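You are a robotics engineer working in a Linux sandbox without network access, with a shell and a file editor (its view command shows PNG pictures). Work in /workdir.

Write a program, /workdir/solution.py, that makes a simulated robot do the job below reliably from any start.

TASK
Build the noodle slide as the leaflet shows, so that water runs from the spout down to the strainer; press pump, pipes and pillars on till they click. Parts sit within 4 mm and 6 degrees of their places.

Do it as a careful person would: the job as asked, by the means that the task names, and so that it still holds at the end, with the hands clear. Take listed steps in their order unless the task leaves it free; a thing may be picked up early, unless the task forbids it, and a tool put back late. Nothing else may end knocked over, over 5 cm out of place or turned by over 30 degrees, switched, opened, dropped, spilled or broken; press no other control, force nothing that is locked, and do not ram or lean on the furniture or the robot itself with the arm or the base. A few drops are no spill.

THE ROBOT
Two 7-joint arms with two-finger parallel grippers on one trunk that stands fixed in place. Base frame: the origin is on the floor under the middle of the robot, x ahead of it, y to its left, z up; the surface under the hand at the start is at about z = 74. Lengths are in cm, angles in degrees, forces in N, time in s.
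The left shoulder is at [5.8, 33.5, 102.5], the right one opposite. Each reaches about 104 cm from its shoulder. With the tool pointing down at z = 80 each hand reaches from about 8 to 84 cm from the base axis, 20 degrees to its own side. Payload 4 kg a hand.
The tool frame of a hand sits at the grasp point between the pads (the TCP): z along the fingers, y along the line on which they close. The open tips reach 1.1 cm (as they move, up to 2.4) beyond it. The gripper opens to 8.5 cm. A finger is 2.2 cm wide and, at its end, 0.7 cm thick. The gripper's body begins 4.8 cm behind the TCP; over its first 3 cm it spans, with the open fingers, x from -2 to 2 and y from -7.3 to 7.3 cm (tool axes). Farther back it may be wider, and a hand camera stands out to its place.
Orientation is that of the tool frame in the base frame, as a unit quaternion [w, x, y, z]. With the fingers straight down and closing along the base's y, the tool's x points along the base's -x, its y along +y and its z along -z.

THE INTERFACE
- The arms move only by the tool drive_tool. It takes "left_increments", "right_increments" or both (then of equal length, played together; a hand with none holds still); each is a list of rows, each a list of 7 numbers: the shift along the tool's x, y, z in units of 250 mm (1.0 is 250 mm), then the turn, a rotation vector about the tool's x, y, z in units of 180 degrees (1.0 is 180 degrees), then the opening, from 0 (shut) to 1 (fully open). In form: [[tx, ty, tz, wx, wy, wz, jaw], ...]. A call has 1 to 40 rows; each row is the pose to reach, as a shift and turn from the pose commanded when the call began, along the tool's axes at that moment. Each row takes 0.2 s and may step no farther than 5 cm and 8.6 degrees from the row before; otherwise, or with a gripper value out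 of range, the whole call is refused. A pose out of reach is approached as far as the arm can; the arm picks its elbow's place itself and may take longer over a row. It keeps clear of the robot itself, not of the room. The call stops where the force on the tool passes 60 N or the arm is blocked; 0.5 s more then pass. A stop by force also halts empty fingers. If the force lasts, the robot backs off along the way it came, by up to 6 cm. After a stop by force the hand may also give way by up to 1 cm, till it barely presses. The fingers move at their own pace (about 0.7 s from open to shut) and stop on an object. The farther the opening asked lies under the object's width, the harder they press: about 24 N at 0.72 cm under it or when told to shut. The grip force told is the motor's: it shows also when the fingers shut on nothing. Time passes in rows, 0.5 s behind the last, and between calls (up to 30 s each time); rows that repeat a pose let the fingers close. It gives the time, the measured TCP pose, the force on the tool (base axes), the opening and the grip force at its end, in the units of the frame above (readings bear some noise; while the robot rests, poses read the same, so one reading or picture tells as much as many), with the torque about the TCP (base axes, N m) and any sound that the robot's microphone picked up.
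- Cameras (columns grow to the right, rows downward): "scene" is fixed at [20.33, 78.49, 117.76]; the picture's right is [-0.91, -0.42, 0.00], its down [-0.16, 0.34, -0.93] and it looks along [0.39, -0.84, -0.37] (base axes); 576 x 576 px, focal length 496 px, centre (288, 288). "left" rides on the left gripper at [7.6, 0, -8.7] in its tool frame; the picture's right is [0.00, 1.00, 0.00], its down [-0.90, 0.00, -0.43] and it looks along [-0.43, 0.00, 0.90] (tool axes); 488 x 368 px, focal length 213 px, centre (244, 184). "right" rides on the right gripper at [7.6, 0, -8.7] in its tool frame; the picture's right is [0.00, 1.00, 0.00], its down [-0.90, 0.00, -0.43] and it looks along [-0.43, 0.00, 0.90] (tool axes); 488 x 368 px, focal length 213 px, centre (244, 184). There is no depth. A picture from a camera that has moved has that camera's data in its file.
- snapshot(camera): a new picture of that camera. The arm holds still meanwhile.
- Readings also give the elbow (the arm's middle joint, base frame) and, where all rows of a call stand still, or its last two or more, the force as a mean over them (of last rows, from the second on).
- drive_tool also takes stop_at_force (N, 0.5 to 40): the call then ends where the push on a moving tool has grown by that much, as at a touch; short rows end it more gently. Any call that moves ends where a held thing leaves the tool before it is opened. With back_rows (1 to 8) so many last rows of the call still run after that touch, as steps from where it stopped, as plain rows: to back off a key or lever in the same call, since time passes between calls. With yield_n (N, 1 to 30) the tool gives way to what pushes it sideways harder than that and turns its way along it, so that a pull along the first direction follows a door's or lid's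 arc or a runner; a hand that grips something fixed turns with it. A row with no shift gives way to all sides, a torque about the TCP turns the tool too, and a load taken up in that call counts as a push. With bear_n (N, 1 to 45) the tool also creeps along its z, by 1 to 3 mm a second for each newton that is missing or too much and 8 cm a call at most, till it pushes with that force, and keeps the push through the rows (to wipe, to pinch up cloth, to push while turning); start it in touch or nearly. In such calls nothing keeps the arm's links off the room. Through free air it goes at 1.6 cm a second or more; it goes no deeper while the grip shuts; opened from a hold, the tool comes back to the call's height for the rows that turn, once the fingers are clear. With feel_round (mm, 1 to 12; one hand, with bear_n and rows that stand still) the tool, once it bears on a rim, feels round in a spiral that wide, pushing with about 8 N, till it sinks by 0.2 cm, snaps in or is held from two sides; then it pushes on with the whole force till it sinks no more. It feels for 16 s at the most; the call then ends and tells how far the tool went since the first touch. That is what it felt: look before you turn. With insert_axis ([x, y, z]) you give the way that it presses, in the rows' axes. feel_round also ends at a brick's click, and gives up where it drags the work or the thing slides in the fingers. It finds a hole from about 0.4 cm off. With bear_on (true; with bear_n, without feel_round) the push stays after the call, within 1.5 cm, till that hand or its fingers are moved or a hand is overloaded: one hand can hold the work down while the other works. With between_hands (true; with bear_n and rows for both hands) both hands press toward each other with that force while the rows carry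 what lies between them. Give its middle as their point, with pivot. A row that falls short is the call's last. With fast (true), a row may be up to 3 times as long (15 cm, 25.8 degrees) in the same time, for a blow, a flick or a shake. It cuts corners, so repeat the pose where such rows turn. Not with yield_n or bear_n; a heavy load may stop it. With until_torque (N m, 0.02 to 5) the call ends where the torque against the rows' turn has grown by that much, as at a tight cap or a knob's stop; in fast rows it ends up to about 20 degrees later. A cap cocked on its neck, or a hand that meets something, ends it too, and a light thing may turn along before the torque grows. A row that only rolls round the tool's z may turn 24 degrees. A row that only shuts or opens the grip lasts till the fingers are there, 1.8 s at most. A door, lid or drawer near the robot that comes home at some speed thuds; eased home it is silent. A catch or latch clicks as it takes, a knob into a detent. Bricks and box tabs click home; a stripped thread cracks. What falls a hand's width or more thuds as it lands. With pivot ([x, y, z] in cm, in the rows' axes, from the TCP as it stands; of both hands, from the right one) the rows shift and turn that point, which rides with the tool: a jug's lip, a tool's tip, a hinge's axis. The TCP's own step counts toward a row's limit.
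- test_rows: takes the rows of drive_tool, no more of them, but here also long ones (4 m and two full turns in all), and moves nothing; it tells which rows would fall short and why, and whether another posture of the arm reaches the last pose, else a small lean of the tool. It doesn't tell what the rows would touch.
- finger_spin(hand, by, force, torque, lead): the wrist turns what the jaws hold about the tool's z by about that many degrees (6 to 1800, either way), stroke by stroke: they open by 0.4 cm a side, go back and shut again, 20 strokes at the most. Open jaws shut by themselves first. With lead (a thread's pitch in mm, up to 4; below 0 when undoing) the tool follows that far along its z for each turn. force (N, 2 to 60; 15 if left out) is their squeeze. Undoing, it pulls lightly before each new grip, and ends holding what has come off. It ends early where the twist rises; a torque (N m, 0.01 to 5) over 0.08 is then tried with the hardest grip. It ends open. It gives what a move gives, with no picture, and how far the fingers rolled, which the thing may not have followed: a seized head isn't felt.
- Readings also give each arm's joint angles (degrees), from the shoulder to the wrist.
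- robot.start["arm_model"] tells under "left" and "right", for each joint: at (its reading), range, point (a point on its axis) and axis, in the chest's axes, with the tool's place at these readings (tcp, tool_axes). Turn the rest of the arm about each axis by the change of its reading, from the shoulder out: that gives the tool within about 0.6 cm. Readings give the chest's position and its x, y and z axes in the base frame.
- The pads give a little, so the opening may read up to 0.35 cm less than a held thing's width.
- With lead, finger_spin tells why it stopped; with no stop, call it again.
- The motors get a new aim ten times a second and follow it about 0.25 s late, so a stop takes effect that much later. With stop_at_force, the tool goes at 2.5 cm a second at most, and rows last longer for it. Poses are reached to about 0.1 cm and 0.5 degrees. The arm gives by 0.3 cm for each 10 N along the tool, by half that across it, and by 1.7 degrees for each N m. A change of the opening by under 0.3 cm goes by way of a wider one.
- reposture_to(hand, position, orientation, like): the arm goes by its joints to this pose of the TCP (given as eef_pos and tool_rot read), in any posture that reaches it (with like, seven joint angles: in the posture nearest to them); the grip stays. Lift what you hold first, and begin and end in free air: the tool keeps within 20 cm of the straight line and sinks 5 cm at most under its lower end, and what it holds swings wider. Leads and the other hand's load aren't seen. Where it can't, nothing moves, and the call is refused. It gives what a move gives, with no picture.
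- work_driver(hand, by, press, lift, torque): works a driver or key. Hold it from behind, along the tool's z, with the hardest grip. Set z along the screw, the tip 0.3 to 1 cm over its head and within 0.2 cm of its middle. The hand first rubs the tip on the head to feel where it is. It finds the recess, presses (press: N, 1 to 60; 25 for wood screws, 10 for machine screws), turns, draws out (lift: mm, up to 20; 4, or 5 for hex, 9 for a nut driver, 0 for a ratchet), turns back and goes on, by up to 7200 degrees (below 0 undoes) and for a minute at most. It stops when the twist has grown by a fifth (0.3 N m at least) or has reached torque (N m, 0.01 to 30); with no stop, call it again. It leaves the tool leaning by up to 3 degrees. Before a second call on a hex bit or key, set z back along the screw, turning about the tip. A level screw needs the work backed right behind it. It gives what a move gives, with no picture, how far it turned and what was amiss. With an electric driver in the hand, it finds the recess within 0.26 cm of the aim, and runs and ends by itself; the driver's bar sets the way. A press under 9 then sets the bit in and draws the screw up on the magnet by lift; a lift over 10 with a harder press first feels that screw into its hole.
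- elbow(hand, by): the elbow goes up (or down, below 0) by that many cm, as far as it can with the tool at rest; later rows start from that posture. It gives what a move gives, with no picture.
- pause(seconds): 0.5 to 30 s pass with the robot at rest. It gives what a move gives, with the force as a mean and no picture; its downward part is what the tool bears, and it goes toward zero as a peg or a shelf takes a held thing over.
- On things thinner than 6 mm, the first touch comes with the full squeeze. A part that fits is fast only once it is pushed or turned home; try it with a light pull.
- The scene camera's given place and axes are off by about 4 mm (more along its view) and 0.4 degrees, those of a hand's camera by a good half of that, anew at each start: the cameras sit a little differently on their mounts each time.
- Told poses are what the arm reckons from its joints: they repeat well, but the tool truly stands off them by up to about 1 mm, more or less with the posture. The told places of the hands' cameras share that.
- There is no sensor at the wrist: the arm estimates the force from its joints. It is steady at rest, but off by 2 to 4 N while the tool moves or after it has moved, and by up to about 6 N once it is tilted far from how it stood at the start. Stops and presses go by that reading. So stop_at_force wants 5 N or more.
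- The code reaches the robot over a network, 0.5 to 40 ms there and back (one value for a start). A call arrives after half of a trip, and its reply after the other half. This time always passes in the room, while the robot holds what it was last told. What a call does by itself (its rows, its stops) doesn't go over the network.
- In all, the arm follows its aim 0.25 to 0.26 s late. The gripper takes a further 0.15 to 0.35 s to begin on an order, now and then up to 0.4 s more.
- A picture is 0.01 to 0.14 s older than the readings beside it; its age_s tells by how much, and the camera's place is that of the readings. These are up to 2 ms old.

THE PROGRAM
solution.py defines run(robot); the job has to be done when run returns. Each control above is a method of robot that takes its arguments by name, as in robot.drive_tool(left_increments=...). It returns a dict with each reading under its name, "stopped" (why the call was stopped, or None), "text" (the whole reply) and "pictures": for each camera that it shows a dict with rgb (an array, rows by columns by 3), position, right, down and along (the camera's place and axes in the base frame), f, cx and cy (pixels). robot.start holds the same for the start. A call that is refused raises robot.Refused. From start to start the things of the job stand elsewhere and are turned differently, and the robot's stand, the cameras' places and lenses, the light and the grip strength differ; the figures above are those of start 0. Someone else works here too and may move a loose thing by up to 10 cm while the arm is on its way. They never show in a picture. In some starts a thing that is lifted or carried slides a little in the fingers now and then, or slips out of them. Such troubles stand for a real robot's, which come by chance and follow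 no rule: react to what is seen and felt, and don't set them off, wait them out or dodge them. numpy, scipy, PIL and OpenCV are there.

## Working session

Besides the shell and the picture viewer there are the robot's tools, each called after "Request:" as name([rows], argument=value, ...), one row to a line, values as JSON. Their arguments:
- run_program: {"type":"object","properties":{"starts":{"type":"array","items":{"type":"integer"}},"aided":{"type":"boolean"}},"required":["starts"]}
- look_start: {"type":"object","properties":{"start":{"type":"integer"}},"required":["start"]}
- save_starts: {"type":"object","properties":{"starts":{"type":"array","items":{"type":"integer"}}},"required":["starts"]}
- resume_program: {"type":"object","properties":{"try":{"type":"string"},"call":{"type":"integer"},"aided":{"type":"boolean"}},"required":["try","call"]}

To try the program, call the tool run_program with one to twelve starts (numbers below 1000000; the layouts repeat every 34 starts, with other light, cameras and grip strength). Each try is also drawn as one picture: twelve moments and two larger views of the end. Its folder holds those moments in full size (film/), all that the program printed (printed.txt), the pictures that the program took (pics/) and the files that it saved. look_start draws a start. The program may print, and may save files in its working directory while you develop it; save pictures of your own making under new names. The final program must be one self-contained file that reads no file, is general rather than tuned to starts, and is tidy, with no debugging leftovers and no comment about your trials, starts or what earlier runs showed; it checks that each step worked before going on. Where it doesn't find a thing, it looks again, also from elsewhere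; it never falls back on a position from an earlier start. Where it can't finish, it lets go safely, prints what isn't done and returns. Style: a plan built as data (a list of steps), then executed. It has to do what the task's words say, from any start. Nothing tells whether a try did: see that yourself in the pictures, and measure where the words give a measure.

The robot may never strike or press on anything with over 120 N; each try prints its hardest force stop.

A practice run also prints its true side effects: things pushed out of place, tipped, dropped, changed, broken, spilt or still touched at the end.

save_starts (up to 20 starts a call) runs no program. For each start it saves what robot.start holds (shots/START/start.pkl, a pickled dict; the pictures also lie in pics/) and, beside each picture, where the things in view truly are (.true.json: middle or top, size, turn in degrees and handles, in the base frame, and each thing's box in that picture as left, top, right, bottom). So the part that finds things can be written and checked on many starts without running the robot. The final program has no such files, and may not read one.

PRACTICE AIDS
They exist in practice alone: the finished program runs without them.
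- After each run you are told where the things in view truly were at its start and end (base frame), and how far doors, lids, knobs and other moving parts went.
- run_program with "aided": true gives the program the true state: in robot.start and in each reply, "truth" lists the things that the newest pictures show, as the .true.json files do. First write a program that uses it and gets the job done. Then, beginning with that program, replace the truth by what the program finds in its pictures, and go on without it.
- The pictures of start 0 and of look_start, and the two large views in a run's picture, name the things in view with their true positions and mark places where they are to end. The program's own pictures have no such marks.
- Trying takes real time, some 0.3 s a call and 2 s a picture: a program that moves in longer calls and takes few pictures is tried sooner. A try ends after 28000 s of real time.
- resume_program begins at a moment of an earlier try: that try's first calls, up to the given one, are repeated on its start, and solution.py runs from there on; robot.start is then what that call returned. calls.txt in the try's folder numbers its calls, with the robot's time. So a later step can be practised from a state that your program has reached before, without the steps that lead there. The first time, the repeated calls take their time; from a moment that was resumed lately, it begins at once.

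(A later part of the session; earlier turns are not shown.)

Request:
run_program(starts=[68,71,72,76,78,79], aided=true)

```text
start 68: the program ran to its end; ended at 1619 s after 803 calls; force stops 0; side effects: none; picture: runs/030_start68/film.png
truly, at the start (base frame, cm): green chute middle [43.9, 25.0, 76.4], turned -95.0 degrees; green chute middle [51.9, 25.4, 76.4], turned 83.0 degrees; green chute middle [64.8, 28.3, 76.4], turned -90.0 degrees; green chute middle [77.9, 29.8, 76.4], turned 175.0 degrees; blue filter sleeve middle [45.6, -48.0, 75.4], turned 57.0 degrees; water spout middle [32.8, 11.6, 75.6], turned 100.0 degrees; noodle strainer middle [47.4, -27.0, 76.0], turned 156.0 degrees; red relish pot middle [76.4, -41.1, 76.0], turned 156.0 degrees; red relish pot middle [41.2, -40.0, 76.0], turned -26.0 degrees; red pillar middle [71.2, 16.9, 82.4], turned -177.0 degrees; yellow pillar middle [66.8, -32.4, 80.4], turned 148.0 degrees; blue pillar middle [74.8, -19.2, 78.4], turned 27.0 degrees; white pillar middle [73.0, -29.0, 76.4], turned 11.0 degrees; little white pump middle [37.9, -16.7, 76.4], turned 70.0 degrees; long green pipe middle [51.9, -35.3, 79.9], turned -97.0 degrees; short brown pipe middle [76.2, -6.8, 78.3], turned -81.0 degrees
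truly, at the end (base frame, cm): green chute middle [65.0, -4.7, 84.4], turned 90.0 degrees; green chute middle [58.2, 5.5, 80.4], turned -180.0 degrees; green chute middle [48.0, -1.3, 92.4], turned -90.0 degrees; green chute middle [54.8, -11.5, 88.4], turned 0.0 degrees; blue filter sleeve middle [52.1, 1.5, 76.0], turned 64.0 degrees; water spout middle [32.8, 11.6, 75.6], turned 100.0 degrees; noodle strainer middle [47.4, 6.5, 76.6], turned 117.0 degrees; red relish pot middle [54.4, -5.6, 76.6], turned -141.0 degrees; red relish pot middle [60.0, -3.4, 76.6], turned 17.0 degrees; red pillar middle [48.0, -1.4, 83.0], turned 179.0 degrees; yellow pillar middle [54.9, -11.5, 81.0], turned 180.0 degrees; blue pillar middle [65.0, -4.6, 79.0], turned 0.0 degrees; white pillar middle [58.1, 5.5, 77.0], turned 0.0 degrees; little white pump middle [52.0, 1.5, 77.0], turned 86.0 degrees; long green pipe middle [52.0, 1.5, 83.9], turned -8.0 degrees; short brown pipe middle [62.7, 3.6, 75.7], turned -169.0 degrees
press the green pipe onto the pump: scattered
press the yellow pillar onto the yellow peg: no grip on the yellow pillar was within reach
press the brown pipe onto the green pipe: no grip on the brown pipe was within reach
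press the brown pipe onto the green pipe: no grip on the brown pipe was within reach
press the brown pipe onto the green pipe: no grip on the brown pipe was within reach
press the brown pipe onto the green pipe: no grip on the brown pipe was within reach
press the brown pipe onto the green pipe: no grip on the brown pipe was within reach
press the brown pipe onto the green pipe: no grip on the brown pipe was within reach
press the brown pipe onto the green pipe: no grip on the brown pipe was within reach
press the brown pipe onto the green pipe: no grip on the brown pipe was within reach
press the brown pipe onto the green pipe: no grip on the brown pipe was within reach
press the brown pipe onto the green pipe: no grip on the brown pipe was within reach
press the brown pipe onto the green pipe: no grip on the brown pipe was within reach
press the brown pipe onto the green pipe: no grip on the brown pipe was within reach
press the brown pipe onto the green pipe: no grip on the brown pipe was within reach
press the brown pipe onto the green pipe: no grip on the brown pipe was within reach
press the brown pipe onto the green pipe: no grip on the brown pipe was within reach
press the brown pipe onto the green pipe: no grip on the brown pipe was within reach
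not done: press the brown pipe onto the green pipe
not done: set the spout on the brown pipe, over the top chute

start 71: the program ran to its end; ended at 1131 s after 635 calls; force stops 0; side effects: none; picture: runs/030_start71/film.png
truly, at the start (base frame, cm): green chute middle [40.5, 28.6, 76.4], turned -86.0 degrees; green chute middle [47.7, 41.3, 76.4], turned -93.0 degrees; green chute middle [54.6, 29.0, 76.4], turned -92.0 degrees; green chute middle [73.6, 33.3, 76.4], turned 18.0 degrees; blue filter sleeve middle [33.2, -15.5, 75.4], turned -73.0 degrees; water spout middle [34.1, 20.6, 75.6], turned 88.0 degrees; noodle strainer middle [48.5, -20.4, 76.0], turned -77.0 degrees; red relish pot middle [41.3, -30.7, 76.0], turned -98.0 degrees; red relish pot middle [39.7, -39.8, 76.0], turned -133.0 degrees; red pillar middle [68.1, -24.4, 82.4], turned -140.0 degrees; yellow pillar middle [61.2, -33.1, 80.4], turned -55.0 degrees; blue pillar middle [69.5, -12.9, 78.4], turned 23.0 degrees; white pillar middle [68.4, -30.2, 76.4], turned 86.0 degrees; little white pump middle [49.8, -32.7, 76.4], turned -174.0 degrees; long green pipe middle [54.9, -35.6, 79.9], turned -90.0 degrees; short brown pipe middle [59.9, -26.1, 78.3], turned 60.0 degrees
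truly, at the end (base frame, cm): green chute middle [43.0, 3.7, 92.4], turned -90.0 degrees; green chute middle [53.2, 10.5, 80.4], turned 180.0 degrees; green chute middle [60.0, 0.3, 84.4], turned 90.0 degrees; green chute middle [49.8, -6.5, 88.4], turned 0.0 degrees; blue filter sleeve middle [47.0, 6.5, 76.0], turned 4.0 degrees; water spout middle [45.4, 8.2, 97.2], turned 135.0 degrees; noodle strainer middle [42.4, 11.5, 76.6], turned -72.0 degrees; red relish pot middle [49.2, -0.5, 76.6], turned -49.0 degrees; red relish pot middle [55.0, 1.7, 76.6], turned -94.0 degrees; red pillar middle [43.0, 3.6, 83.0], turned -180.0 degrees; yellow pillar middle [49.9, -6.5, 81.0], turned -1.0 degrees; blue pillar middle [60.0, 0.4, 79.0], turned 0.0 degrees; white pillar middle [53.1, 10.5, 77.0], turned -90.0 degrees; little white pump middle [47.0, 6.5, 77.0], turned 168.0 degrees; long green pipe middle [47.0, 6.5, 83.9], turned -47.0 degrees; short brown pipe middle [47.0, 6.5, 92.7], turned 54.0 degrees
press the pump onto the round peg: the pump isn't where it was
press the green pipe onto the pump: scattered
press the green pipe onto the pump: no grip on the green pipe was within reach
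press the green pipe onto the pump: no grip on the green pipe was within reach
press the green pipe onto the pump: no grip on the green pipe was within reach

start 72: the program ran to its end; ended at 1059 s after 644 calls; force stops 0; side effects: none; picture: runs/030_start72/film.png
truly, at the start (base frame, cm): green chute middle [51.7, 22.8, 76.4], turned -85.0 degrees; green chute middle [58.6, 25.4, 76.4], turned 90.0 degrees; green chute middle [65.9, 27.9, 76.4], turned 89.0 degrees; green chute middle [81.6, 20.9, 76.4], turned -10.0 degrees; blue filter sleeve middle [43.1, -40.7, 75.4], turned -161.0 degrees; water spout middle [44.6, 18.1, 75.6], turned 103.0 degrees; noodle strainer middle [50.9, -25.3, 76.0], turned -67.0 degrees; red relish pot middle [83.3, -37.5, 76.0], turned 7.0 degrees; red relish pot middle [52.1, -51.6, 76.0], turned 138.0 degrees; red pillar middle [65.6, -31.1, 82.4], turned -70.0 degrees; yellow pillar middle [66.8, -24.3, 80.4], turned -160.0 degrees; blue pillar middle [67.6, -47.7, 78.4], turned -33.0 degrees; white pillar middle [53.1, -38.2, 76.4], turned 162.0 degrees; little white pump middle [73.1, -31.4, 76.4], turned -160.0 degrees; long green pipe middle [69.0, -39.8, 79.9], turned -85.0 degrees; short brown pipe middle [63.6, -39.5, 78.3], turned 118.0 degrees
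truly, at the end (base frame, cm): green chute middle [54.9, -11.1, 88.4], turned -8.0 degrees; green chute middle [66.0, -5.9, 84.4], turned 81.0 degrees; green chute middle [60.8, 5.2, 80.4], turned 171.0 degrees; green chute middle [49.7, 0.0, 92.4], turned -99.0 degrees; blue filter sleeve middle [54.1, 2.1, 76.0], turned -168.0 degrees; water spout middle [52.7, 4.1, 97.2], turned 126.0 degrees; noodle strainer middle [50.3, 7.9, 76.6], turned -127.0 degrees; red relish pot middle [61.2, -3.9, 76.6], turned 39.0 degrees; red relish pot middle [55.4, -5.2, 76.6], turned -144.0 degrees; red pillar middle [49.7, -0.1, 83.0], turned -98.0 degrees; yellow pillar middle [54.9, -11.1, 81.0], turned 170.0 degrees; blue pillar middle [66.0, -5.8, 79.0], turned -9.0 degrees; white pillar middle [60.7, 5.2, 77.0], turned 171.0 degrees; little white pump middle [54.1, 2.2, 77.0], turned -129.0 degrees; long green pipe middle [54.1, 2.2, 83.9], turned 127.0 degrees; short brown pipe middle [54.1, 2.2, 92.7], turned 83.0 degrees
set a red pot into the far ring: the red pot isn't where it was
press the green pipe onto the pump: scattered
press the blue pillar onto the blue peg: no grip on the blue pillar was within reach
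press the blue pillar onto the blue peg: no grip on the blue pillar was within reach

start 76: the program ran to its end; ended at 1519 s after 801 calls; force stops 0; side effects: none; picture: runs/030_start76/film.png
truly, at the start (base frame, cm): green chute middle [46.8, 23.6, 76.4], turned -94.0 degrees; green chute middle [54.2, 19.8, 76.4], turned 94.0 degrees; green chute middle [61.1, 21.8, 76.4], turned -93.0 degrees; green chute middle [79.5, 27.6, 76.4], turned 65.0 degrees; blue filter sleeve middle [67.0, -51.7, 75.4], turned -42.0 degrees; water spout middle [38.5, 28.9, 75.6], turned 124.0 degrees; noodle strainer middle [47.0, -32.9, 76.0], turned 31.0 degrees; red relish pot middle [52.6, -45.8, 76.0], turned -128.0 degrees; red relish pot middle [44.0, -46.4, 76.0], turned 85.0 degrees; red pillar middle [37.7, -31.0, 82.4], turned 125.0 degrees; yellow pillar middle [78.3, -47.2, 80.4], turned -136.0 degrees; blue pillar middle [75.2, -11.8, 78.4], turned 160.0 degrees; white pillar middle [36.1, -40.4, 76.4], turned -59.0 degrees; little white pump middle [75.3, -32.7, 76.4], turned 123.0 degrees; long green pipe middle [61.9, -41.5, 79.9], turned -97.0 degrees; short brown pipe middle [64.1, -32.9, 78.3], turned 161.0 degrees
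truly, at the end (base frame, cm): green chute middle [64.9, -9.7, 84.4], turned 90.0 degrees; green chute middle [48.0, -6.4, 92.4], turned -90.0 degrees; green chute middle [54.8, -16.5, 88.4], turned 0.0 degrees; green chute middle [58.1, 0.5, 80.4], turned 180.0 degrees; blue filter sleeve middle [52.0, -3.5, 76.0], turned -45.0 degrees; water spout middle [38.5, 28.9, 75.6], turned 124.0 degrees; noodle strainer middle [47.3, 1.5, 76.6], turned -9.0 degrees; red relish pot middle [54.2, -10.6, 76.6], turned -54.0 degrees; red relish pot middle [59.9, -8.4, 76.6], turned 137.0 degrees; red pillar middle [47.9, -6.4, 83.0], turned 179.0 degrees; yellow pillar middle [54.8, -16.5, 81.0], turned -91.0 degrees; blue pillar middle [64.9, -9.6, 79.0], turned 180.0 degrees; white pillar middle [58.0, 0.5, 77.0], turned -180.0 degrees; long green pipe middle [51.9, -3.5, 83.9], turned -44.0 degrees; short brown pipe middle [58.3, -18.7, 78.9], turned -166.0 degrees
set the strainer into the large ring: the strainer isn't where it was
press the green pipe onto the pump: scattered
press the brown pipe onto the green pipe: no grip on the brown pipe was within reach
press the brown pipe onto the green pipe: no grip on the brown pipe was within reach
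press the brown pipe onto the green pipe: no grip on the brown pipe was within reach
press the brown pipe onto the green pipe: no grip on the brown pipe was within reach
press the brown pipe onto the green pipe: no grip on the brown pipe was within reach
press the brown pipe onto the green pipe: no grip on the brown pipe was within reach
press the brown pipe onto the green pipe: no grip on the brown pipe was within reach
press the brown pipe onto the green pipe: no grip on the brown pipe was within reach
press the brown pipe onto the green pipe: no grip on the brown pipe was within reach
press the brown pipe onto the green pipe: no grip on the brown pipe was within reach
press the brown pipe onto the green pipe: no grip on the brown pipe was within reach
press the brown pipe onto the green pipe: no grip on the brown pipe was within reach
press the brown pipe onto the green pipe: no grip on the brown pipe was within reach
press the brown pipe onto the green pipe: no grip on the brown pipe was within reach
press the brown pipe onto the green pipe: no grip on the brown pipe was within reach
press the brown pipe onto the green pipe: no grip on the brown pipe was within reach
not done: press the brown pipe onto the green pipe
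not done: set the spout on the brown pipe, over the top chute

start 78: the program ran to its end; ended at 1247 s after 754 calls; force stops 0; side effects: none; picture: runs/030_start78/film.png
truly, at the start (base frame, cm): green chute middle [39.2, 34.7, 76.4], turned 113.0 degrees; green chute middle [49.8, 26.0, 76.4], turned 90.0 degrees; green chute middle [57.2, 28.2, 76.4], turned -84.0 degrees; green chute middle [71.8, 34.3, 76.4], turned -30.0 degrees; blue filter sleeve middle [37.3, -46.7, 75.4], turned -114.0 degrees; water spout middle [30.9, 1.0, 75.6], turned 157.0 degrees; noodle strainer middle [48.7, -24.2, 76.0], turned 166.0 degrees; red relish pot middle [58.2, -49.9, 76.0], turned -157.0 degrees; red relish pot middle [37.1, -38.4, 76.0], turned -49.0 degrees; red pillar middle [62.4, -30.1, 82.4], turned -60.0 degrees; yellow pillar middle [52.3, -32.6, 80.4], turned 18.0 degrees; blue pillar middle [33.1, -26.9, 78.4], turned -53.0 degrees; white pillar middle [70.7, -34.6, 76.4], turned -7.0 degrees; little white pump middle [31.9, -7.3, 76.4], turned -101.0 degrees; long green pipe middle [63.1, -39.1, 79.9], turned -122.0 degrees; short brown pipe middle [75.9, -39.1, 78.3], turned 15.0 degrees
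truly, at the end (base frame, cm): green chute middle [53.1, 5.5, 80.4], turned 180.0 degrees; green chute middle [49.8, -11.5, 88.4], turned 0.0 degrees; green chute middle [43.0, -1.3, 92.4], turned -90.0 degrees; green chute middle [59.9, -4.7, 84.4], turned 90.0 degrees; blue filter sleeve middle [47.0, 1.5, 76.0], turned -96.0 degrees; water spout middle [45.3, 3.2, 97.2], turned 135.0 degrees; noodle strainer middle [42.3, 6.5, 76.6], turned 77.0 degrees; red relish pot middle [49.2, -5.6, 76.6], turned -80.0 degrees; red relish pot middle [54.9, -3.4, 76.6], turned -7.0 degrees; red pillar middle [42.9, -1.4, 83.0], turned 90.0 degrees; yellow pillar middle [49.8, -11.5, 81.0], turned 180.0 degrees; blue pillar middle [59.9, -4.6, 79.0], turned -90.0 degrees; white pillar middle [53.1, 5.5, 77.0], turned 90.0 degrees; little white pump middle [46.9, 1.5, 77.0], turned -68.0 degrees; long green pipe middle [46.9, 1.5, 83.9], turned 30.0 degrees; short brown pipe middle [46.9, 1.5, 92.7], turned 103.0 degrees
press the green pipe onto the pump: scattered
press the white pillar onto the white peg: the red pillar isn't where it was
press the white pillar onto the white peg: no grip on the white pillar was within reach
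press the yellow pillar onto the yellow peg: no grip on the yellow pillar was within reach

start 79: the program ran to its end; ended at 1082 s after 642 calls; force stops 0; side effects: none; picture: runs/030_start79/film.png
truly, at the start (base frame, cm): green chute middle [40.4, 33.8, 76.4], turned -83.0 degrees; green chute middle [49.6, 39.0, 76.4], turned 88.0 degrees; green chute middle [56.2, 35.2, 76.4], turned -91.0 degrees; green chute middle [65.7, 35.1, 76.4], turned 103.0 degrees; blue filter sleeve middle [33.1, -24.3, 75.4], turned -17.0 degrees; water spout middle [31.9, 40.4, 75.6], turned 74.0 degrees; noodle strainer middle [65.4, -24.4, 76.0], turned -165.0 degrees; red relish pot middle [38.0, -39.7, 76.0], turned -111.0 degrees; red relish pot middle [62.9, -34.8, 76.0], turned 129.0 degrees; red pillar middle [46.4, -14.5, 82.4], turned 27.0 degrees; yellow pillar middle [70.1, 4.7, 80.4], turned -30.0 degrees; blue pillar middle [54.0, -34.4, 78.4], turned -171.0 degrees; white pillar middle [39.8, -26.8, 76.4], turned -166.0 degrees; little white pump middle [49.9, -22.3, 76.4], turned 99.0 degrees; long green pipe middle [55.7, -20.4, 79.9], turned -102.0 degrees; short brown pipe middle [53.0, -41.2, 78.3], turned -58.0 degrees
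truly, at the end (base frame, cm): green chute middle [59.9, 5.3, 84.4], turned 90.0 degrees; green chute middle [42.9, 8.7, 92.4], turned -90.0 degrees; green chute middle [49.8, -1.5, 88.4], turned 0.0 degrees; green chute middle [53.1, 15.4, 80.4], turned 180.0 degrees; blue filter sleeve middle [47.0, 11.5, 76.0], turned 26.0 degrees; water spout middle [45.3, 13.1, 97.2], turned 137.0 degrees; noodle strainer middle [42.3, 16.5, 76.6], turned -45.0 degrees; red relish pot middle [54.9, 6.6, 76.6], turned -77.0 degrees; red relish pot middle [49.2, 4.4, 76.6], turned -164.0 degrees; red pillar middle [42.9, 8.6, 83.0], turned 0.0 degrees; yellow pillar middle [49.8, -1.5, 81.0], turned 89.0 degrees; blue pillar middle [59.9, 5.4, 79.0], turned 180.0 degrees; white pillar middle [53.0, 15.5, 77.0], turned 180.0 degrees; little white pump middle [46.9, 11.5, 77.0], turned 25.0 degrees; long green pipe middle [46.9, 11.5, 83.9], turned -135.0 degrees; short brown pipe middle [46.9, 11.5, 92.7], turned -168.0 degrees
press the green pipe onto the pump: scattered
press the green pipe onto the pump: the left hand fell short of its aim
press the white pillar onto the white peg: the left hand fell short of its aim
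```

```bash
cd /workdir && ls && cat mk.sh && wc -l dev/* && cat dev/rec.py
```

```text
chk.py
close.pkl
dev
dev_016
dev_022
dv.py
e.py
ed.py
fake.py
gains.npy
gains_old.npy
lab_start.pkl
mk.sh
mont.py
mount0.pkl
o1.txt
o2.txt
o3.txt
o4.txt
pics
runs
sc_022_start37.pkl
sc_022_start47.pkl
sc_022_start49.pkl
sc_022_start53.pkl
sc_022_start70.pkl
shots
solution.py
spout.pkl
spout_scan.npy
spout_scan2.npy
start0
t1.py
t10.py
t11.py
t12.py
t13.py
t14.py
t15.py
t16.py
t17.py
t18.py
t19.py
t2.py
t20.py
t21.py
t22.py
t23.py
t24.py
t25.py
t26.py
t27.py
t28.py
t29.py
t3.py
t30.py
t31.py
t32.py
t33.py
t34.py
t35.py
t36.py
t37.py
t38.py
t39.py
t4.py
t40.py
t41.py
t42.py
t43.py
t44.py
t45.py
t46.py
t47.py
t48.py
t49.py
t5.py
t50.py
t51.py
t52.py
t53.py
t54.py
t55.py
t56.py
t57.py
t6.py
t7.py
t8.py
t9.py
util.py
v
#!/bin/bash
cd /workdir; cat dev/p1_shapes.py dev/p2_kit.py dev/p3_sight.py dev/p4_search.py dev/p5_arm.py dev/p6_scene.py dev/p7_plan.py dev/p8_build.py > solution.py
[ "$1" = final ] || cat dev/rec.py >> solution.py
python -c "import solution" && wc -l solution.py
   69 dev/base.py
   19 dev/e1.py
   54 dev/e2.py
   34 dev/e3.py
   42 dev/e4.py
   19 dev/e5.py
   13 dev/e6.py
  153 dev/p1_shapes.py
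  156 dev/p2_kit.py
  257 dev/p3_sight.py
   95 dev/p4_search.py
  152 dev/p5_arm.py
  297 dev/p6_scene.py
  227 dev/p7_plan.py
  302 dev/p8_build.py
  106 dev/rec.py
 1995 total


import pickle, time, traceback
np.set_printoptions(precision=2, suppress=True, linewidth=200)
TRACE = []
class Recorder:
    def __init__(s, robot):
        s._r = robot; s.start = robot.start; s.Refused = robot.Refused; s.log = [('start', {}, s._pack(robot.start))]
    def _pack(s, rep):
        rep = dict(rep)
        if rep.get('pictures'):
            rep['pictures'] = {c: {**p, 'rgb': cv2.imencode('.png', np.asarray(p['rgb']))[1].tobytes()} for c, p in rep['pictures'].items()}
        return rep
    def __getattr__(s, name):
        def call(**kw):
            rep = getattr(s._r, name)(**kw); s.log.append((name, kw, s._pack(rep)))
            opts = {k: v for k, v in kw.items() if not k.endswith('increments') and k not in ('camera', 'insert_axis')}
            if name == 'drive_tool' and (opts or rep.get('stopped') or rep.get('heard')):
                h = 'left' if 'left_increments' in kw else 'right'
                say(f"      {opts} -> {rep.get(h + '_eef_pos')} F{rep.get(h + '_force')} w{rep.get(h + '_grip_width')} {(rep.get('stopped') or '')[:70]} {rep.get('heard') or ''}")
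            return rep
        return call
def say(*a): TRACE.append(f'[{len(REC.log) - 1}] ' + ' '.join(map(str, a)))
def show(v):
    if isinstance(v, np.ndarray) and v.shape == (4, 4): return f'<{v[:3, 3]} yaw{heading(v):.1f} lean{lean(v):.1f}>'
    if isinstance(v, Transfer): return f'T({v.cost:.1f} {v.arm.name} {v.part.kind.name} {show(v.part.pose)} tilt{lean(v.grip.pose @ DOWN):.0f} o{v.grip.opening:.1f} {v.grip.pose[:3, 3]} {v.pick_spin} {v.place_spin})'
    if isinstance(v, Step): return v.text
    if isinstance(v, Part): return v.kind.name
    if isinstance(v, Arm): return v.name
    if isinstance(v, (tuple, list)): return '(' + ' '.join(map(show, v)) + ')'
    if isinstance(v, (float, np.floating)): return f'{v:.2f}'
    if isinstance(v, (Picture, Builder, Scene)): return ''
    return str(v)
def spy(owner, name, before=False, after=None):
    get, put = (owner.get, owner.__setitem__) if isinstance(owner, dict) else (lambda n: getattr(owner, n, None), lambda n, v: setattr(owner, n, v))
    f = get(name)
    if f is None: return
    def g(*a, **k):
        if before: say(name, *map(show, a))
        t = time.time()
        try: r = f(*a, **k)
        except Setback as e:
            say('   !!', name, e); raise
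        if not before or r is not None or after: say('   ', name, '->', show(r) if r is not None else '', after(*a) if after else '', f'{time.time() - t:.0f}s' if time.time() - t > 3 else '')
        return r
    put(name, g)
spy(Builder, 'attempt', True)
spy(Builder, 'look_again', True)
spy(Arm, 'unwind', after=lambda a: a.joints)
spy(Scene, 'misfit')
spy(Builder, 'fit_part')
spy(Builder, 'pick', True, lambda b, t, *a: f'w{t.arm.width} hold {show(t.grip.pose @ t.arm.hold) if t.arm.held else None}')
spy(Builder, 'set_down')
_mh = Builder.measure_hold
def measure_hold(b, arm, picture):
    old = arm.hold; r = _mh(b, arm, picture); d = arm.hold @ inverse(old)
    say('    check_hold -> (' + str(np.r_[d[:3, 3], rotation_vector(d)]), '%.2f)' % fit(arm.held.kind.mesh, [picture], lambda x: [inverse(picture.pose) @ arm.tool @ arm.hold], [1])[1]); return r
Builder.measure_hold = measure_hold
RATE, LEFT, SCATTER = 0.0, [2], [1]
def drop_on_way(b, arm, goal):
    rng = np.random.default_rng(int(abs(arm.tool[0, 3] * 1000 + arm.tool[1, 3] * 77)))
    way = sum(map(list, plan_way(arm, goal, arm.opening, b.scene.points(arm.held))), [])
    out = np.array([(np.abs(apply(inverse(b.scene.basin), p[:3, 3]))[:2] - 14.4).max() for p in way])
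    k = int(np.clip(np.argmax(out < rng.uniform(-2, 14)), 1, len(way) - 2))
    arm.drive(way[:k]); arm.closed = False; arm.drive(way[k:k + 4]); say('TEST DROP', arm.held.kind.name, way[k][:3, 3] - b.scene.basin[:3, 3]); arm.shut(); arm.check_grip()
_travel = Builder.travel
def travel(b, arm, goal, opening=None):
    rng = np.random.default_rng(int(abs(arm.tool[0, 3] * 1000 + arm.tool[1, 3] * 77)) + 1)
    if arm.held and LEFT[0] and any(s.clicks and s.kind is arm.held.kind for s in PLAN) and distance(arm.tool, goal) > 8 and b.scene.in_basin(goal[:3, 3]) and rng.random() < RATE:
        LEFT[0] -= 1
        drop_on_way(b, arm, goal)
    _travel(b, arm, goal, opening)
_attempt = Builder.attempt
def attempt(b, step, whim):
    if SCATTER and step.kind is GREEN_PIPE:
        SCATTER.clear()
        for st in PLAN[5:]:
            if not st.clicks: continue
            try:
                goal = b.scene.basin @ st.place
                t = plan_transfer(b.scene, b.arms, [p for p in b.scene.loose(st.kind) if p.pose is not None], goal, 0)
                if not t: continue
                b.pick(t); drop_on_way(b, t.arm, t.arm.leaned(shift(z=4) @ goal @ turn(z=t.place_spin) @ inverse(t.arm.hold)))
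            except Setback: b.free_hands()
        say('SCATTERED'); raise Setback('scattered')
    _attempt(b, step, whim)
Builder.attempt = attempt
Builder.travel = travel
spy(Builder, 'seat', after=lambda b, arm, step, spin: 'gap %.2f' % (arm.tool - b.scene.basin @ step.place @ turn(z=spin) @ inverse(arm.hold))[2, 3])
spy(globals(), 'plan_detour')
spy(globals(), 'plan_drag')
spy(Builder, 'drag')
spy(Scene, 'find_toppled', after=lambda s, *a: ' '.join(f'{p.kind.name}:{p.middle().round(1)}{lean(p.pose):.0f}' for p in s.loose() if p.pose is not None and lean(p.pose) > 0.1))
spy(Scene, 'relocate', after=lambda s, p, *a: p.kind.name + show(p.pose))
spy(Scene, 'track_basin', after=lambda s, *a: show(s.basin))
spy(Scene, 'calibrate', after=lambda s, arms, p: show(s.basin) + str(arms[0].mount) + str(arms[1].mount))
spy(Scene, 'find_parts', after=lambda s, *a: ' '.join(f'{p.kind.name}:{None if p.pose is None else p.pose[:2, 3].round(1)}' for p in s.loose()))
_run = run
def run(robot):
    global REC
    REC = Recorder(robot)
    try: _run(REC)
    except SystemExit: pass
    except BaseException: say(traceback.format_exc()); raise
    finally:
        pickle.dump(REC.log, open('rec.pkl', 'wb')); open('trace.txt', 'w').write('\n'.join(TRACE) + '\n')
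```

```bash
cd /workdir && cat dev/p8_build.py
```

```text
# ---------------------------------------------------------------- doing the steps

SURVEY = turn(z=180) @ turn(y=25) @ DOWN
CLOSE_VIEWS = ((40, 20, 26), (0, 5, 20), (-100, -10, 18))
WIDE_VIEWS = ((40, 25, 40), (-60, 25, 40))
HOVER = 2.0
DRAG, TOUCH, PUSH, PRESS = 5.0, 8.0, 12.0, 24.0
TRIES = 16


class Builder:
    def __init__(self, robot):
        self.arms = [Arm(robot, "left"), Arm(robot, "right")]
        self.scene = Scene()
        self.surveys, self.calibrated = 0, False
        self.scene.find_basin([Picture(robot.start["pictures"][arm.name], arm.width, arm.mount) for arm in self.arms])

    # -------- getting about

    def travel(self, arm, goal, opening=None):
        opening = arm.opening if opening is None else opening
        up, across, down = plan_way(arm, goal, opening, self.scene.points(arm.held))
        arm.move(up)
        arm.opening = opening
        arm.move(across)
        arm.move(down)

    def park(self, arm):
        rest = shift(36, 52 * arm.side, 108) @ turn(z=180 + 25 * arm.side) @ DOWN
        if distance(arm.tool, rest) > 2:
            self.travel(arm, rest)
        if arm.is_wound():
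            arm.unwind()

    def make_ready(self, arm):
        """Parks the other arm, and this one too if it has to unwind."""
        for other in self.arms:
            if other is not arm or arm.is_wound():
                self.park(other)

    # -------- looking

    def survey(self):
        """Pictures of the whole table from above, each time from other places."""
        pictures = []
        dx, dy = 5 * min(self.surveys, 1) * np.cos(2.4 * self.surveys + np.array([0, np.pi / 2]))
        self.surveys += 1
        for arm in self.arms:
            self.make_ready(arm)
            far = 30 if arm.side > 0 else -40
            for x, y in ((-8, far), (15, far), (12, 8 * arm.side), (-8, 16 * arm.side)):
                self.travel(arm, arm.leaned(shift(*self.scene.table + (x + dx, y + dy, 34)) @ SURVEY), FULLY_OPEN)
                pictures.append(arm.look())
        return pictures

    def basin_views(self, views):
        """Pictures of the basin from (yaw, slant, gap), or from as much farther as is clear."""
        pictures = []
        points, boxes = self.scene.points(), hand_boxes(FULLY_OPEN)
        for arm in self.arms[::-1]:
            self.make_ready(arm)
            for yaw, slant, nearest in views:
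                for gap in range(nearest, 50, 3):
                    pose = arm.leaned(camera_pose(self.scene.basin[:3, 3], 180 + yaw * arm.side, slant, gap))
                    if min(clearance(boxes, arm.leaned(shift(z=z) @ pose), points) for z in (0, 5, 10)) > 3.5:
                        self.travel(arm, pose, FULLY_OPEN)
                        pictures.append(arm.look())
                        break
        return pictures

    def first_look(self):
        """Finds everything on the table and calibrates the cameras on the basin."""
        pictures = self.survey()
        if self.scene.basin is None and not self.scene.find_basin(pictures):
            raise Setback("the basin isn't to be seen")
        self.scene.calibrate(self.arms, pictures)
        self.scene.find_leaflet(pictures)
        self.scene.find_parts(pictures)
        if any(part.pose is None for part in self.scene.parts):
            self.scene.find_parts(pictures + self.survey())
        self.scene.calibrate(self.arms, pictures + self.basin_views(CLOSE_VIEWS))
        self.calibrated = True

    def look_again(self):
        pictures = self.survey()
        if not self.scene.track_basin(pictures) and not self.scene.find_basin(pictures):
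            raise Setback("the basin isn't to be seen")
        for part, pose in self.scene.unseated(pictures):
            part.step, part.pose = None, pose
        self.scene.find_parts(pictures)
        self.scene.find_toppled(pictures)

    def inspect(self):
        """A last look at the whole slide; a doubt is settled from other places."""
        pictures = self.basin_views(WIDE_VIEWS)
        self.scene.track_basin(pictures)
        if any(self.scene.unseated(pictures)):
            self.look_again()

    def measure_hold(self, arm, picture):
        """Measures how the part lies in the fingers now. Returns whether it was made out."""
        kind, view = arm.held.kind, inverse(picture.pose) @ arm.tool
        hold = inverse(arm.tool) @ aimed(kind, arm.tool @ arm.hold, [picture])
        x, support = fit_with_jumps(kind.mesh, [picture], lambda x: [view @ twist(x) @ hold],
                                    (0.08, 0.03, 0.04, 0.2, 0.5, 2 if kind is SPOUT else 0.5), (0.35, 0, 0.35, 0, 4, 0))
        arm.hold = twist(x) @ hold
        return support > 0.12

    # -------- handling

    def approach(self, arm, part, grip):
        """Brings the open fingers round the part, which has to be where it was expected."""
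        expected, name = part.pose, part.kind.name
        self.make_ready(arm)
        self.travel(arm, arm.leaned(backed(expected @ grip.pose)), grip.opening)
        self.scene.follow_parts(part, arm.look())
        if part.pose is None or distance(part.pose, expected) > 1.0 or angle_between(part.pose, expected) > 12:
            part.doubts.append(part.middle(expected))
            raise Setback(f"the {name} isn't where it was")
        aim = part.pose @ grip.pose
        if clearance(hand_boxes(grip.opening), aim, self.scene.points(part)) < 0.05:
            raise Setback(f"something stands in the way of the {name}")
        arm.move([arm.leaned(backed(aim, APPROACH - 1))])
        if arm.drive([arm.leaned(pose) for pose in between(arm.tool, aim, 1.0)], stop_at_force=TOUCH + 1):
            raise Setback(f"the hand touched something on its way to the {name}")
        arm.move([aim])
        if not self.scene.refit(part, arm.look(), heading(expected), (0.2, 0.2, 3), (0.25, 0.25, 0)).confirms(0.35):
            raise Setback(f"the {name} isn't where it was")

    def pick(self, transfer):
        arm, part, kind = transfer.arm, transfer.part, transfer.part.kind
        part.pose = part.pose @ turn(z=transfer.pick_spin)
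        self.approach(arm, part, transfer.grip)
        arm.shut()
        if abs(arm.width - transfer.grip.width) > 0.5:
            part.doubts.append(part.middle())
            raise Setback(f"the fingers missed the {kind.name}")
        # The pads centre the part and square its flat sides, so only its place along them is open.
        found = self.scene.refit(part, arm.look(), heading(arm.tool @ DOWN), (0.2, 0.1, 4 if kind is SPOUT else 1), (0.35, 0, 0))
        part.pose = arm.source = kind.alike(found.pose, part.pose)
        arm.held, arm.hold, arm.girth = part, inverse(arm.tool) @ part.pose, arm.width

    def lower(self, arm, aim, depth):
        """Lowers the tool to the aim and a little beyond, till the part touches."""
        arm.move([shift(z=depth + 0.7) @ aim])
        arm.drive(between(arm.tool, shift(z=-0.7) @ aim, 0.25), stop_at_force=TOUCH)
        arm.check_grip()

    def let_go(self, arm):
        if arm.held:
            arm.held.pose = None if arm.is_empty() else arm.tool @ arm.hold
        arm.held = None
        arm.open()
        arm.move([arm.leaned(pose) for pose in between(arm.tool, backed(arm.tool), 1.5)])

    def set_down(self, arm, pose):
        part = arm.held
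        self.travel(arm, arm.leaned(shift(z=HOVER + 1) @ pose @ inverse(arm.hold)))
        self.measure_hold(arm, arm.look())
        self.lower(arm, pose @ inverse(arm.hold), 0.8)
        self.let_go(arm)
        part.pose = pose
        self.scene.relocate(part, arm.look())

    def drag(self, part, arm, pose, stroke):
        self.make_ready(arm)
        self.travel(arm, shift(z=1.5) @ pose, 0)
        if arm.drive(between(arm.tool, shift(z=-0.9) @ pose, 0.25), stop_at_force=DRAG + 1):
            arm.bear(DRAG, stroke)
            part.pose = shift(*stroke) @ part.pose
        else:
            part.doubts.append(part.middle())
        arm.move([shift(z=4) @ arm.tool])

    def seat(self, arm, step, spin):
        """One go at fitting the held part. Returns whether it clicked or sank to its seat."""
        def aim():
            return self.scene.basin @ step.place @ turn(z=spin) @ inverse(arm.hold)

        def gap():
            return arm.tool[2, 3] - aim()[2, 3]

        def home():
            return "snap" in arm.heard if step.clicks else gap() < min(0.55 * step.depth, 0.7)

        self.travel(arm, arm.leaned(shift(z=step.depth + HOVER) @ aim()))
        picture = arm.look()
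        if not self.measure_hold(arm, picture):
            raise Setback(f"the {step.kind.name} has shifted in the fingers")
        arm.held.pose = arm.tool @ arm.hold
        self.scene.track_basin([picture])
        if clearance(hand_boxes(arm.width), aim(), self.scene.points(arm.held)) < 0.1:
            raise Setback(f"the {step.kind.name} lies too crooked in the fingers")
        arm.heard = ""
        self.lower(arm, aim(), step.depth)
        if not home():
            arm.bear(PUSH)
        if not home() and gap() > 0.55 * step.depth:
            arm.bear(TOUCH, feel_round=5)
        if not home() and step.clicks and gap() < 0.7 * step.depth:
            arm.bear(PRESS)
        return home()

    def has_landed(self, arm, step):
        """Whether the held part had dropped onto its seat. It may have clicked, so it is pressed and not lifted."""
        def offset():
            return (arm.tool @ arm.hold - self.scene.basin @ step.place)[:3, 3]

        if not step.clicks or np.hypot(*offset()[:2]) > 0.5 or offset()[2] > step.depth + 0.5:
            return False
        arm.heard = ""
        arm.bear(PRESS)
        self.measure_hold(arm, arm.look())
        return "snap" in arm.heard or offset()[2] < 0.55 * step.depth

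    def free_hands(self):
        """Puts back what is held and lifts the hands clear."""
        for arm in self.arms:
            if not arm.is_empty():
                self.set_down(arm, arm.source)
            elif arm.closed or clearance(hand_boxes(arm.width), arm.tool, self.scene.points()) < 2 or arm.tool[2, 3] < TABLE + 8:
                self.let_go(arm)

    # -------- steps

    def fit_part(self, transfer, step):
        """Picks the part, seats it and checks the seat: by its click, else by sight."""
        arm, part, scene = transfer.arm, transfer.part, self.scene
        self.pick(transfer)
        if not self.has_landed(arm, step) and not any(self.seat(arm, step, transfer.place_spin) for _ in range(3)):
            raise Setback(f"the {part.kind.name} doesn't go on")
        if step.clicks:
            part.step = step
        self.let_go(arm)
        pictures = [arm.look()]
        scene.track_basin(pictures)
        if not step.clicks:
            found, misfit = scene.misfit(part, step, pictures)
            if misfit > 1 or not found.confirms(0.7):
                part.pose = found.pose if found.quality > SURE else None
                raise Setback(f"the {part.kind.name} doesn't sit right")
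        part.step, part.pose = step, scene.basin @ step.place

    def attempt(self, step, whim):
        """Does the step, or a detour that makes it possible."""
        parts, goal = [part for part in self.scene.loose(step.kind) if part.pose is not None], self.scene.basin @ step.place
        if not parts:
            self.scene.loose(step.kind)[0].misses += 1
            raise Setback(f"the {step.kind.name} isn't to be seen")
        transfer = plan_transfer(self.scene, self.arms, parts, goal, whim)
        detour = None if transfer else plan_detour(self.scene, self.arms, parts, goal, whim)
        if transfer:
            self.fit_part(transfer, step)
        elif detour:
            transfer, station = detour
            self.pick(transfer)
            self.set_down(transfer.arm, station @ turn(z=transfer.place_spin))
        else:
            drag = is_fallen(parts[0].pose) and plan_drag(self.scene, self.arms, parts[0], whim)
            if drag:
                self.drag(parts[0], *drag)
            raise Setback(f"no grip on the {step.kind.name} was within reach")

    def build(self):
        """Works on the first step that isn't done; after a setback it looks at everything anew."""
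        tries, setbacks, unsure = Counter(), Counter(), True
        while self.scene.undone() and tries[self.scene.undone()[0].text] < TRIES:
            text = self.scene.undone()[0].text
            tries[text] += 1
            try:
                if unsure:
                    self.free_hands()
                    (self.look_again if self.calibrated else self.first_look)()
                unsure = False
                self.attempt(self.scene.undone()[0], setbacks[text] // 2)
                if not self.scene.undone():
                    self.inspect()
            except Setback as setback:
                print(f"{text}: {setback}")
                setbacks[text] += 1
                unsure = True

    def withdraw(self):
        """Leaves both hands empty and clear of the slide."""
        for _ in range(3):
            try:
                self.free_hands()
                for arm in self.arms:
                    self.park(arm)
                return
            except Setback as setback:
                print(f"withdrawing: {setback}")


def run(robot):
    builder = Builder(robot)
    builder.build()
    builder.withdraw()
    for step in builder.scene.undone():
        print("not done:", step.text)
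```

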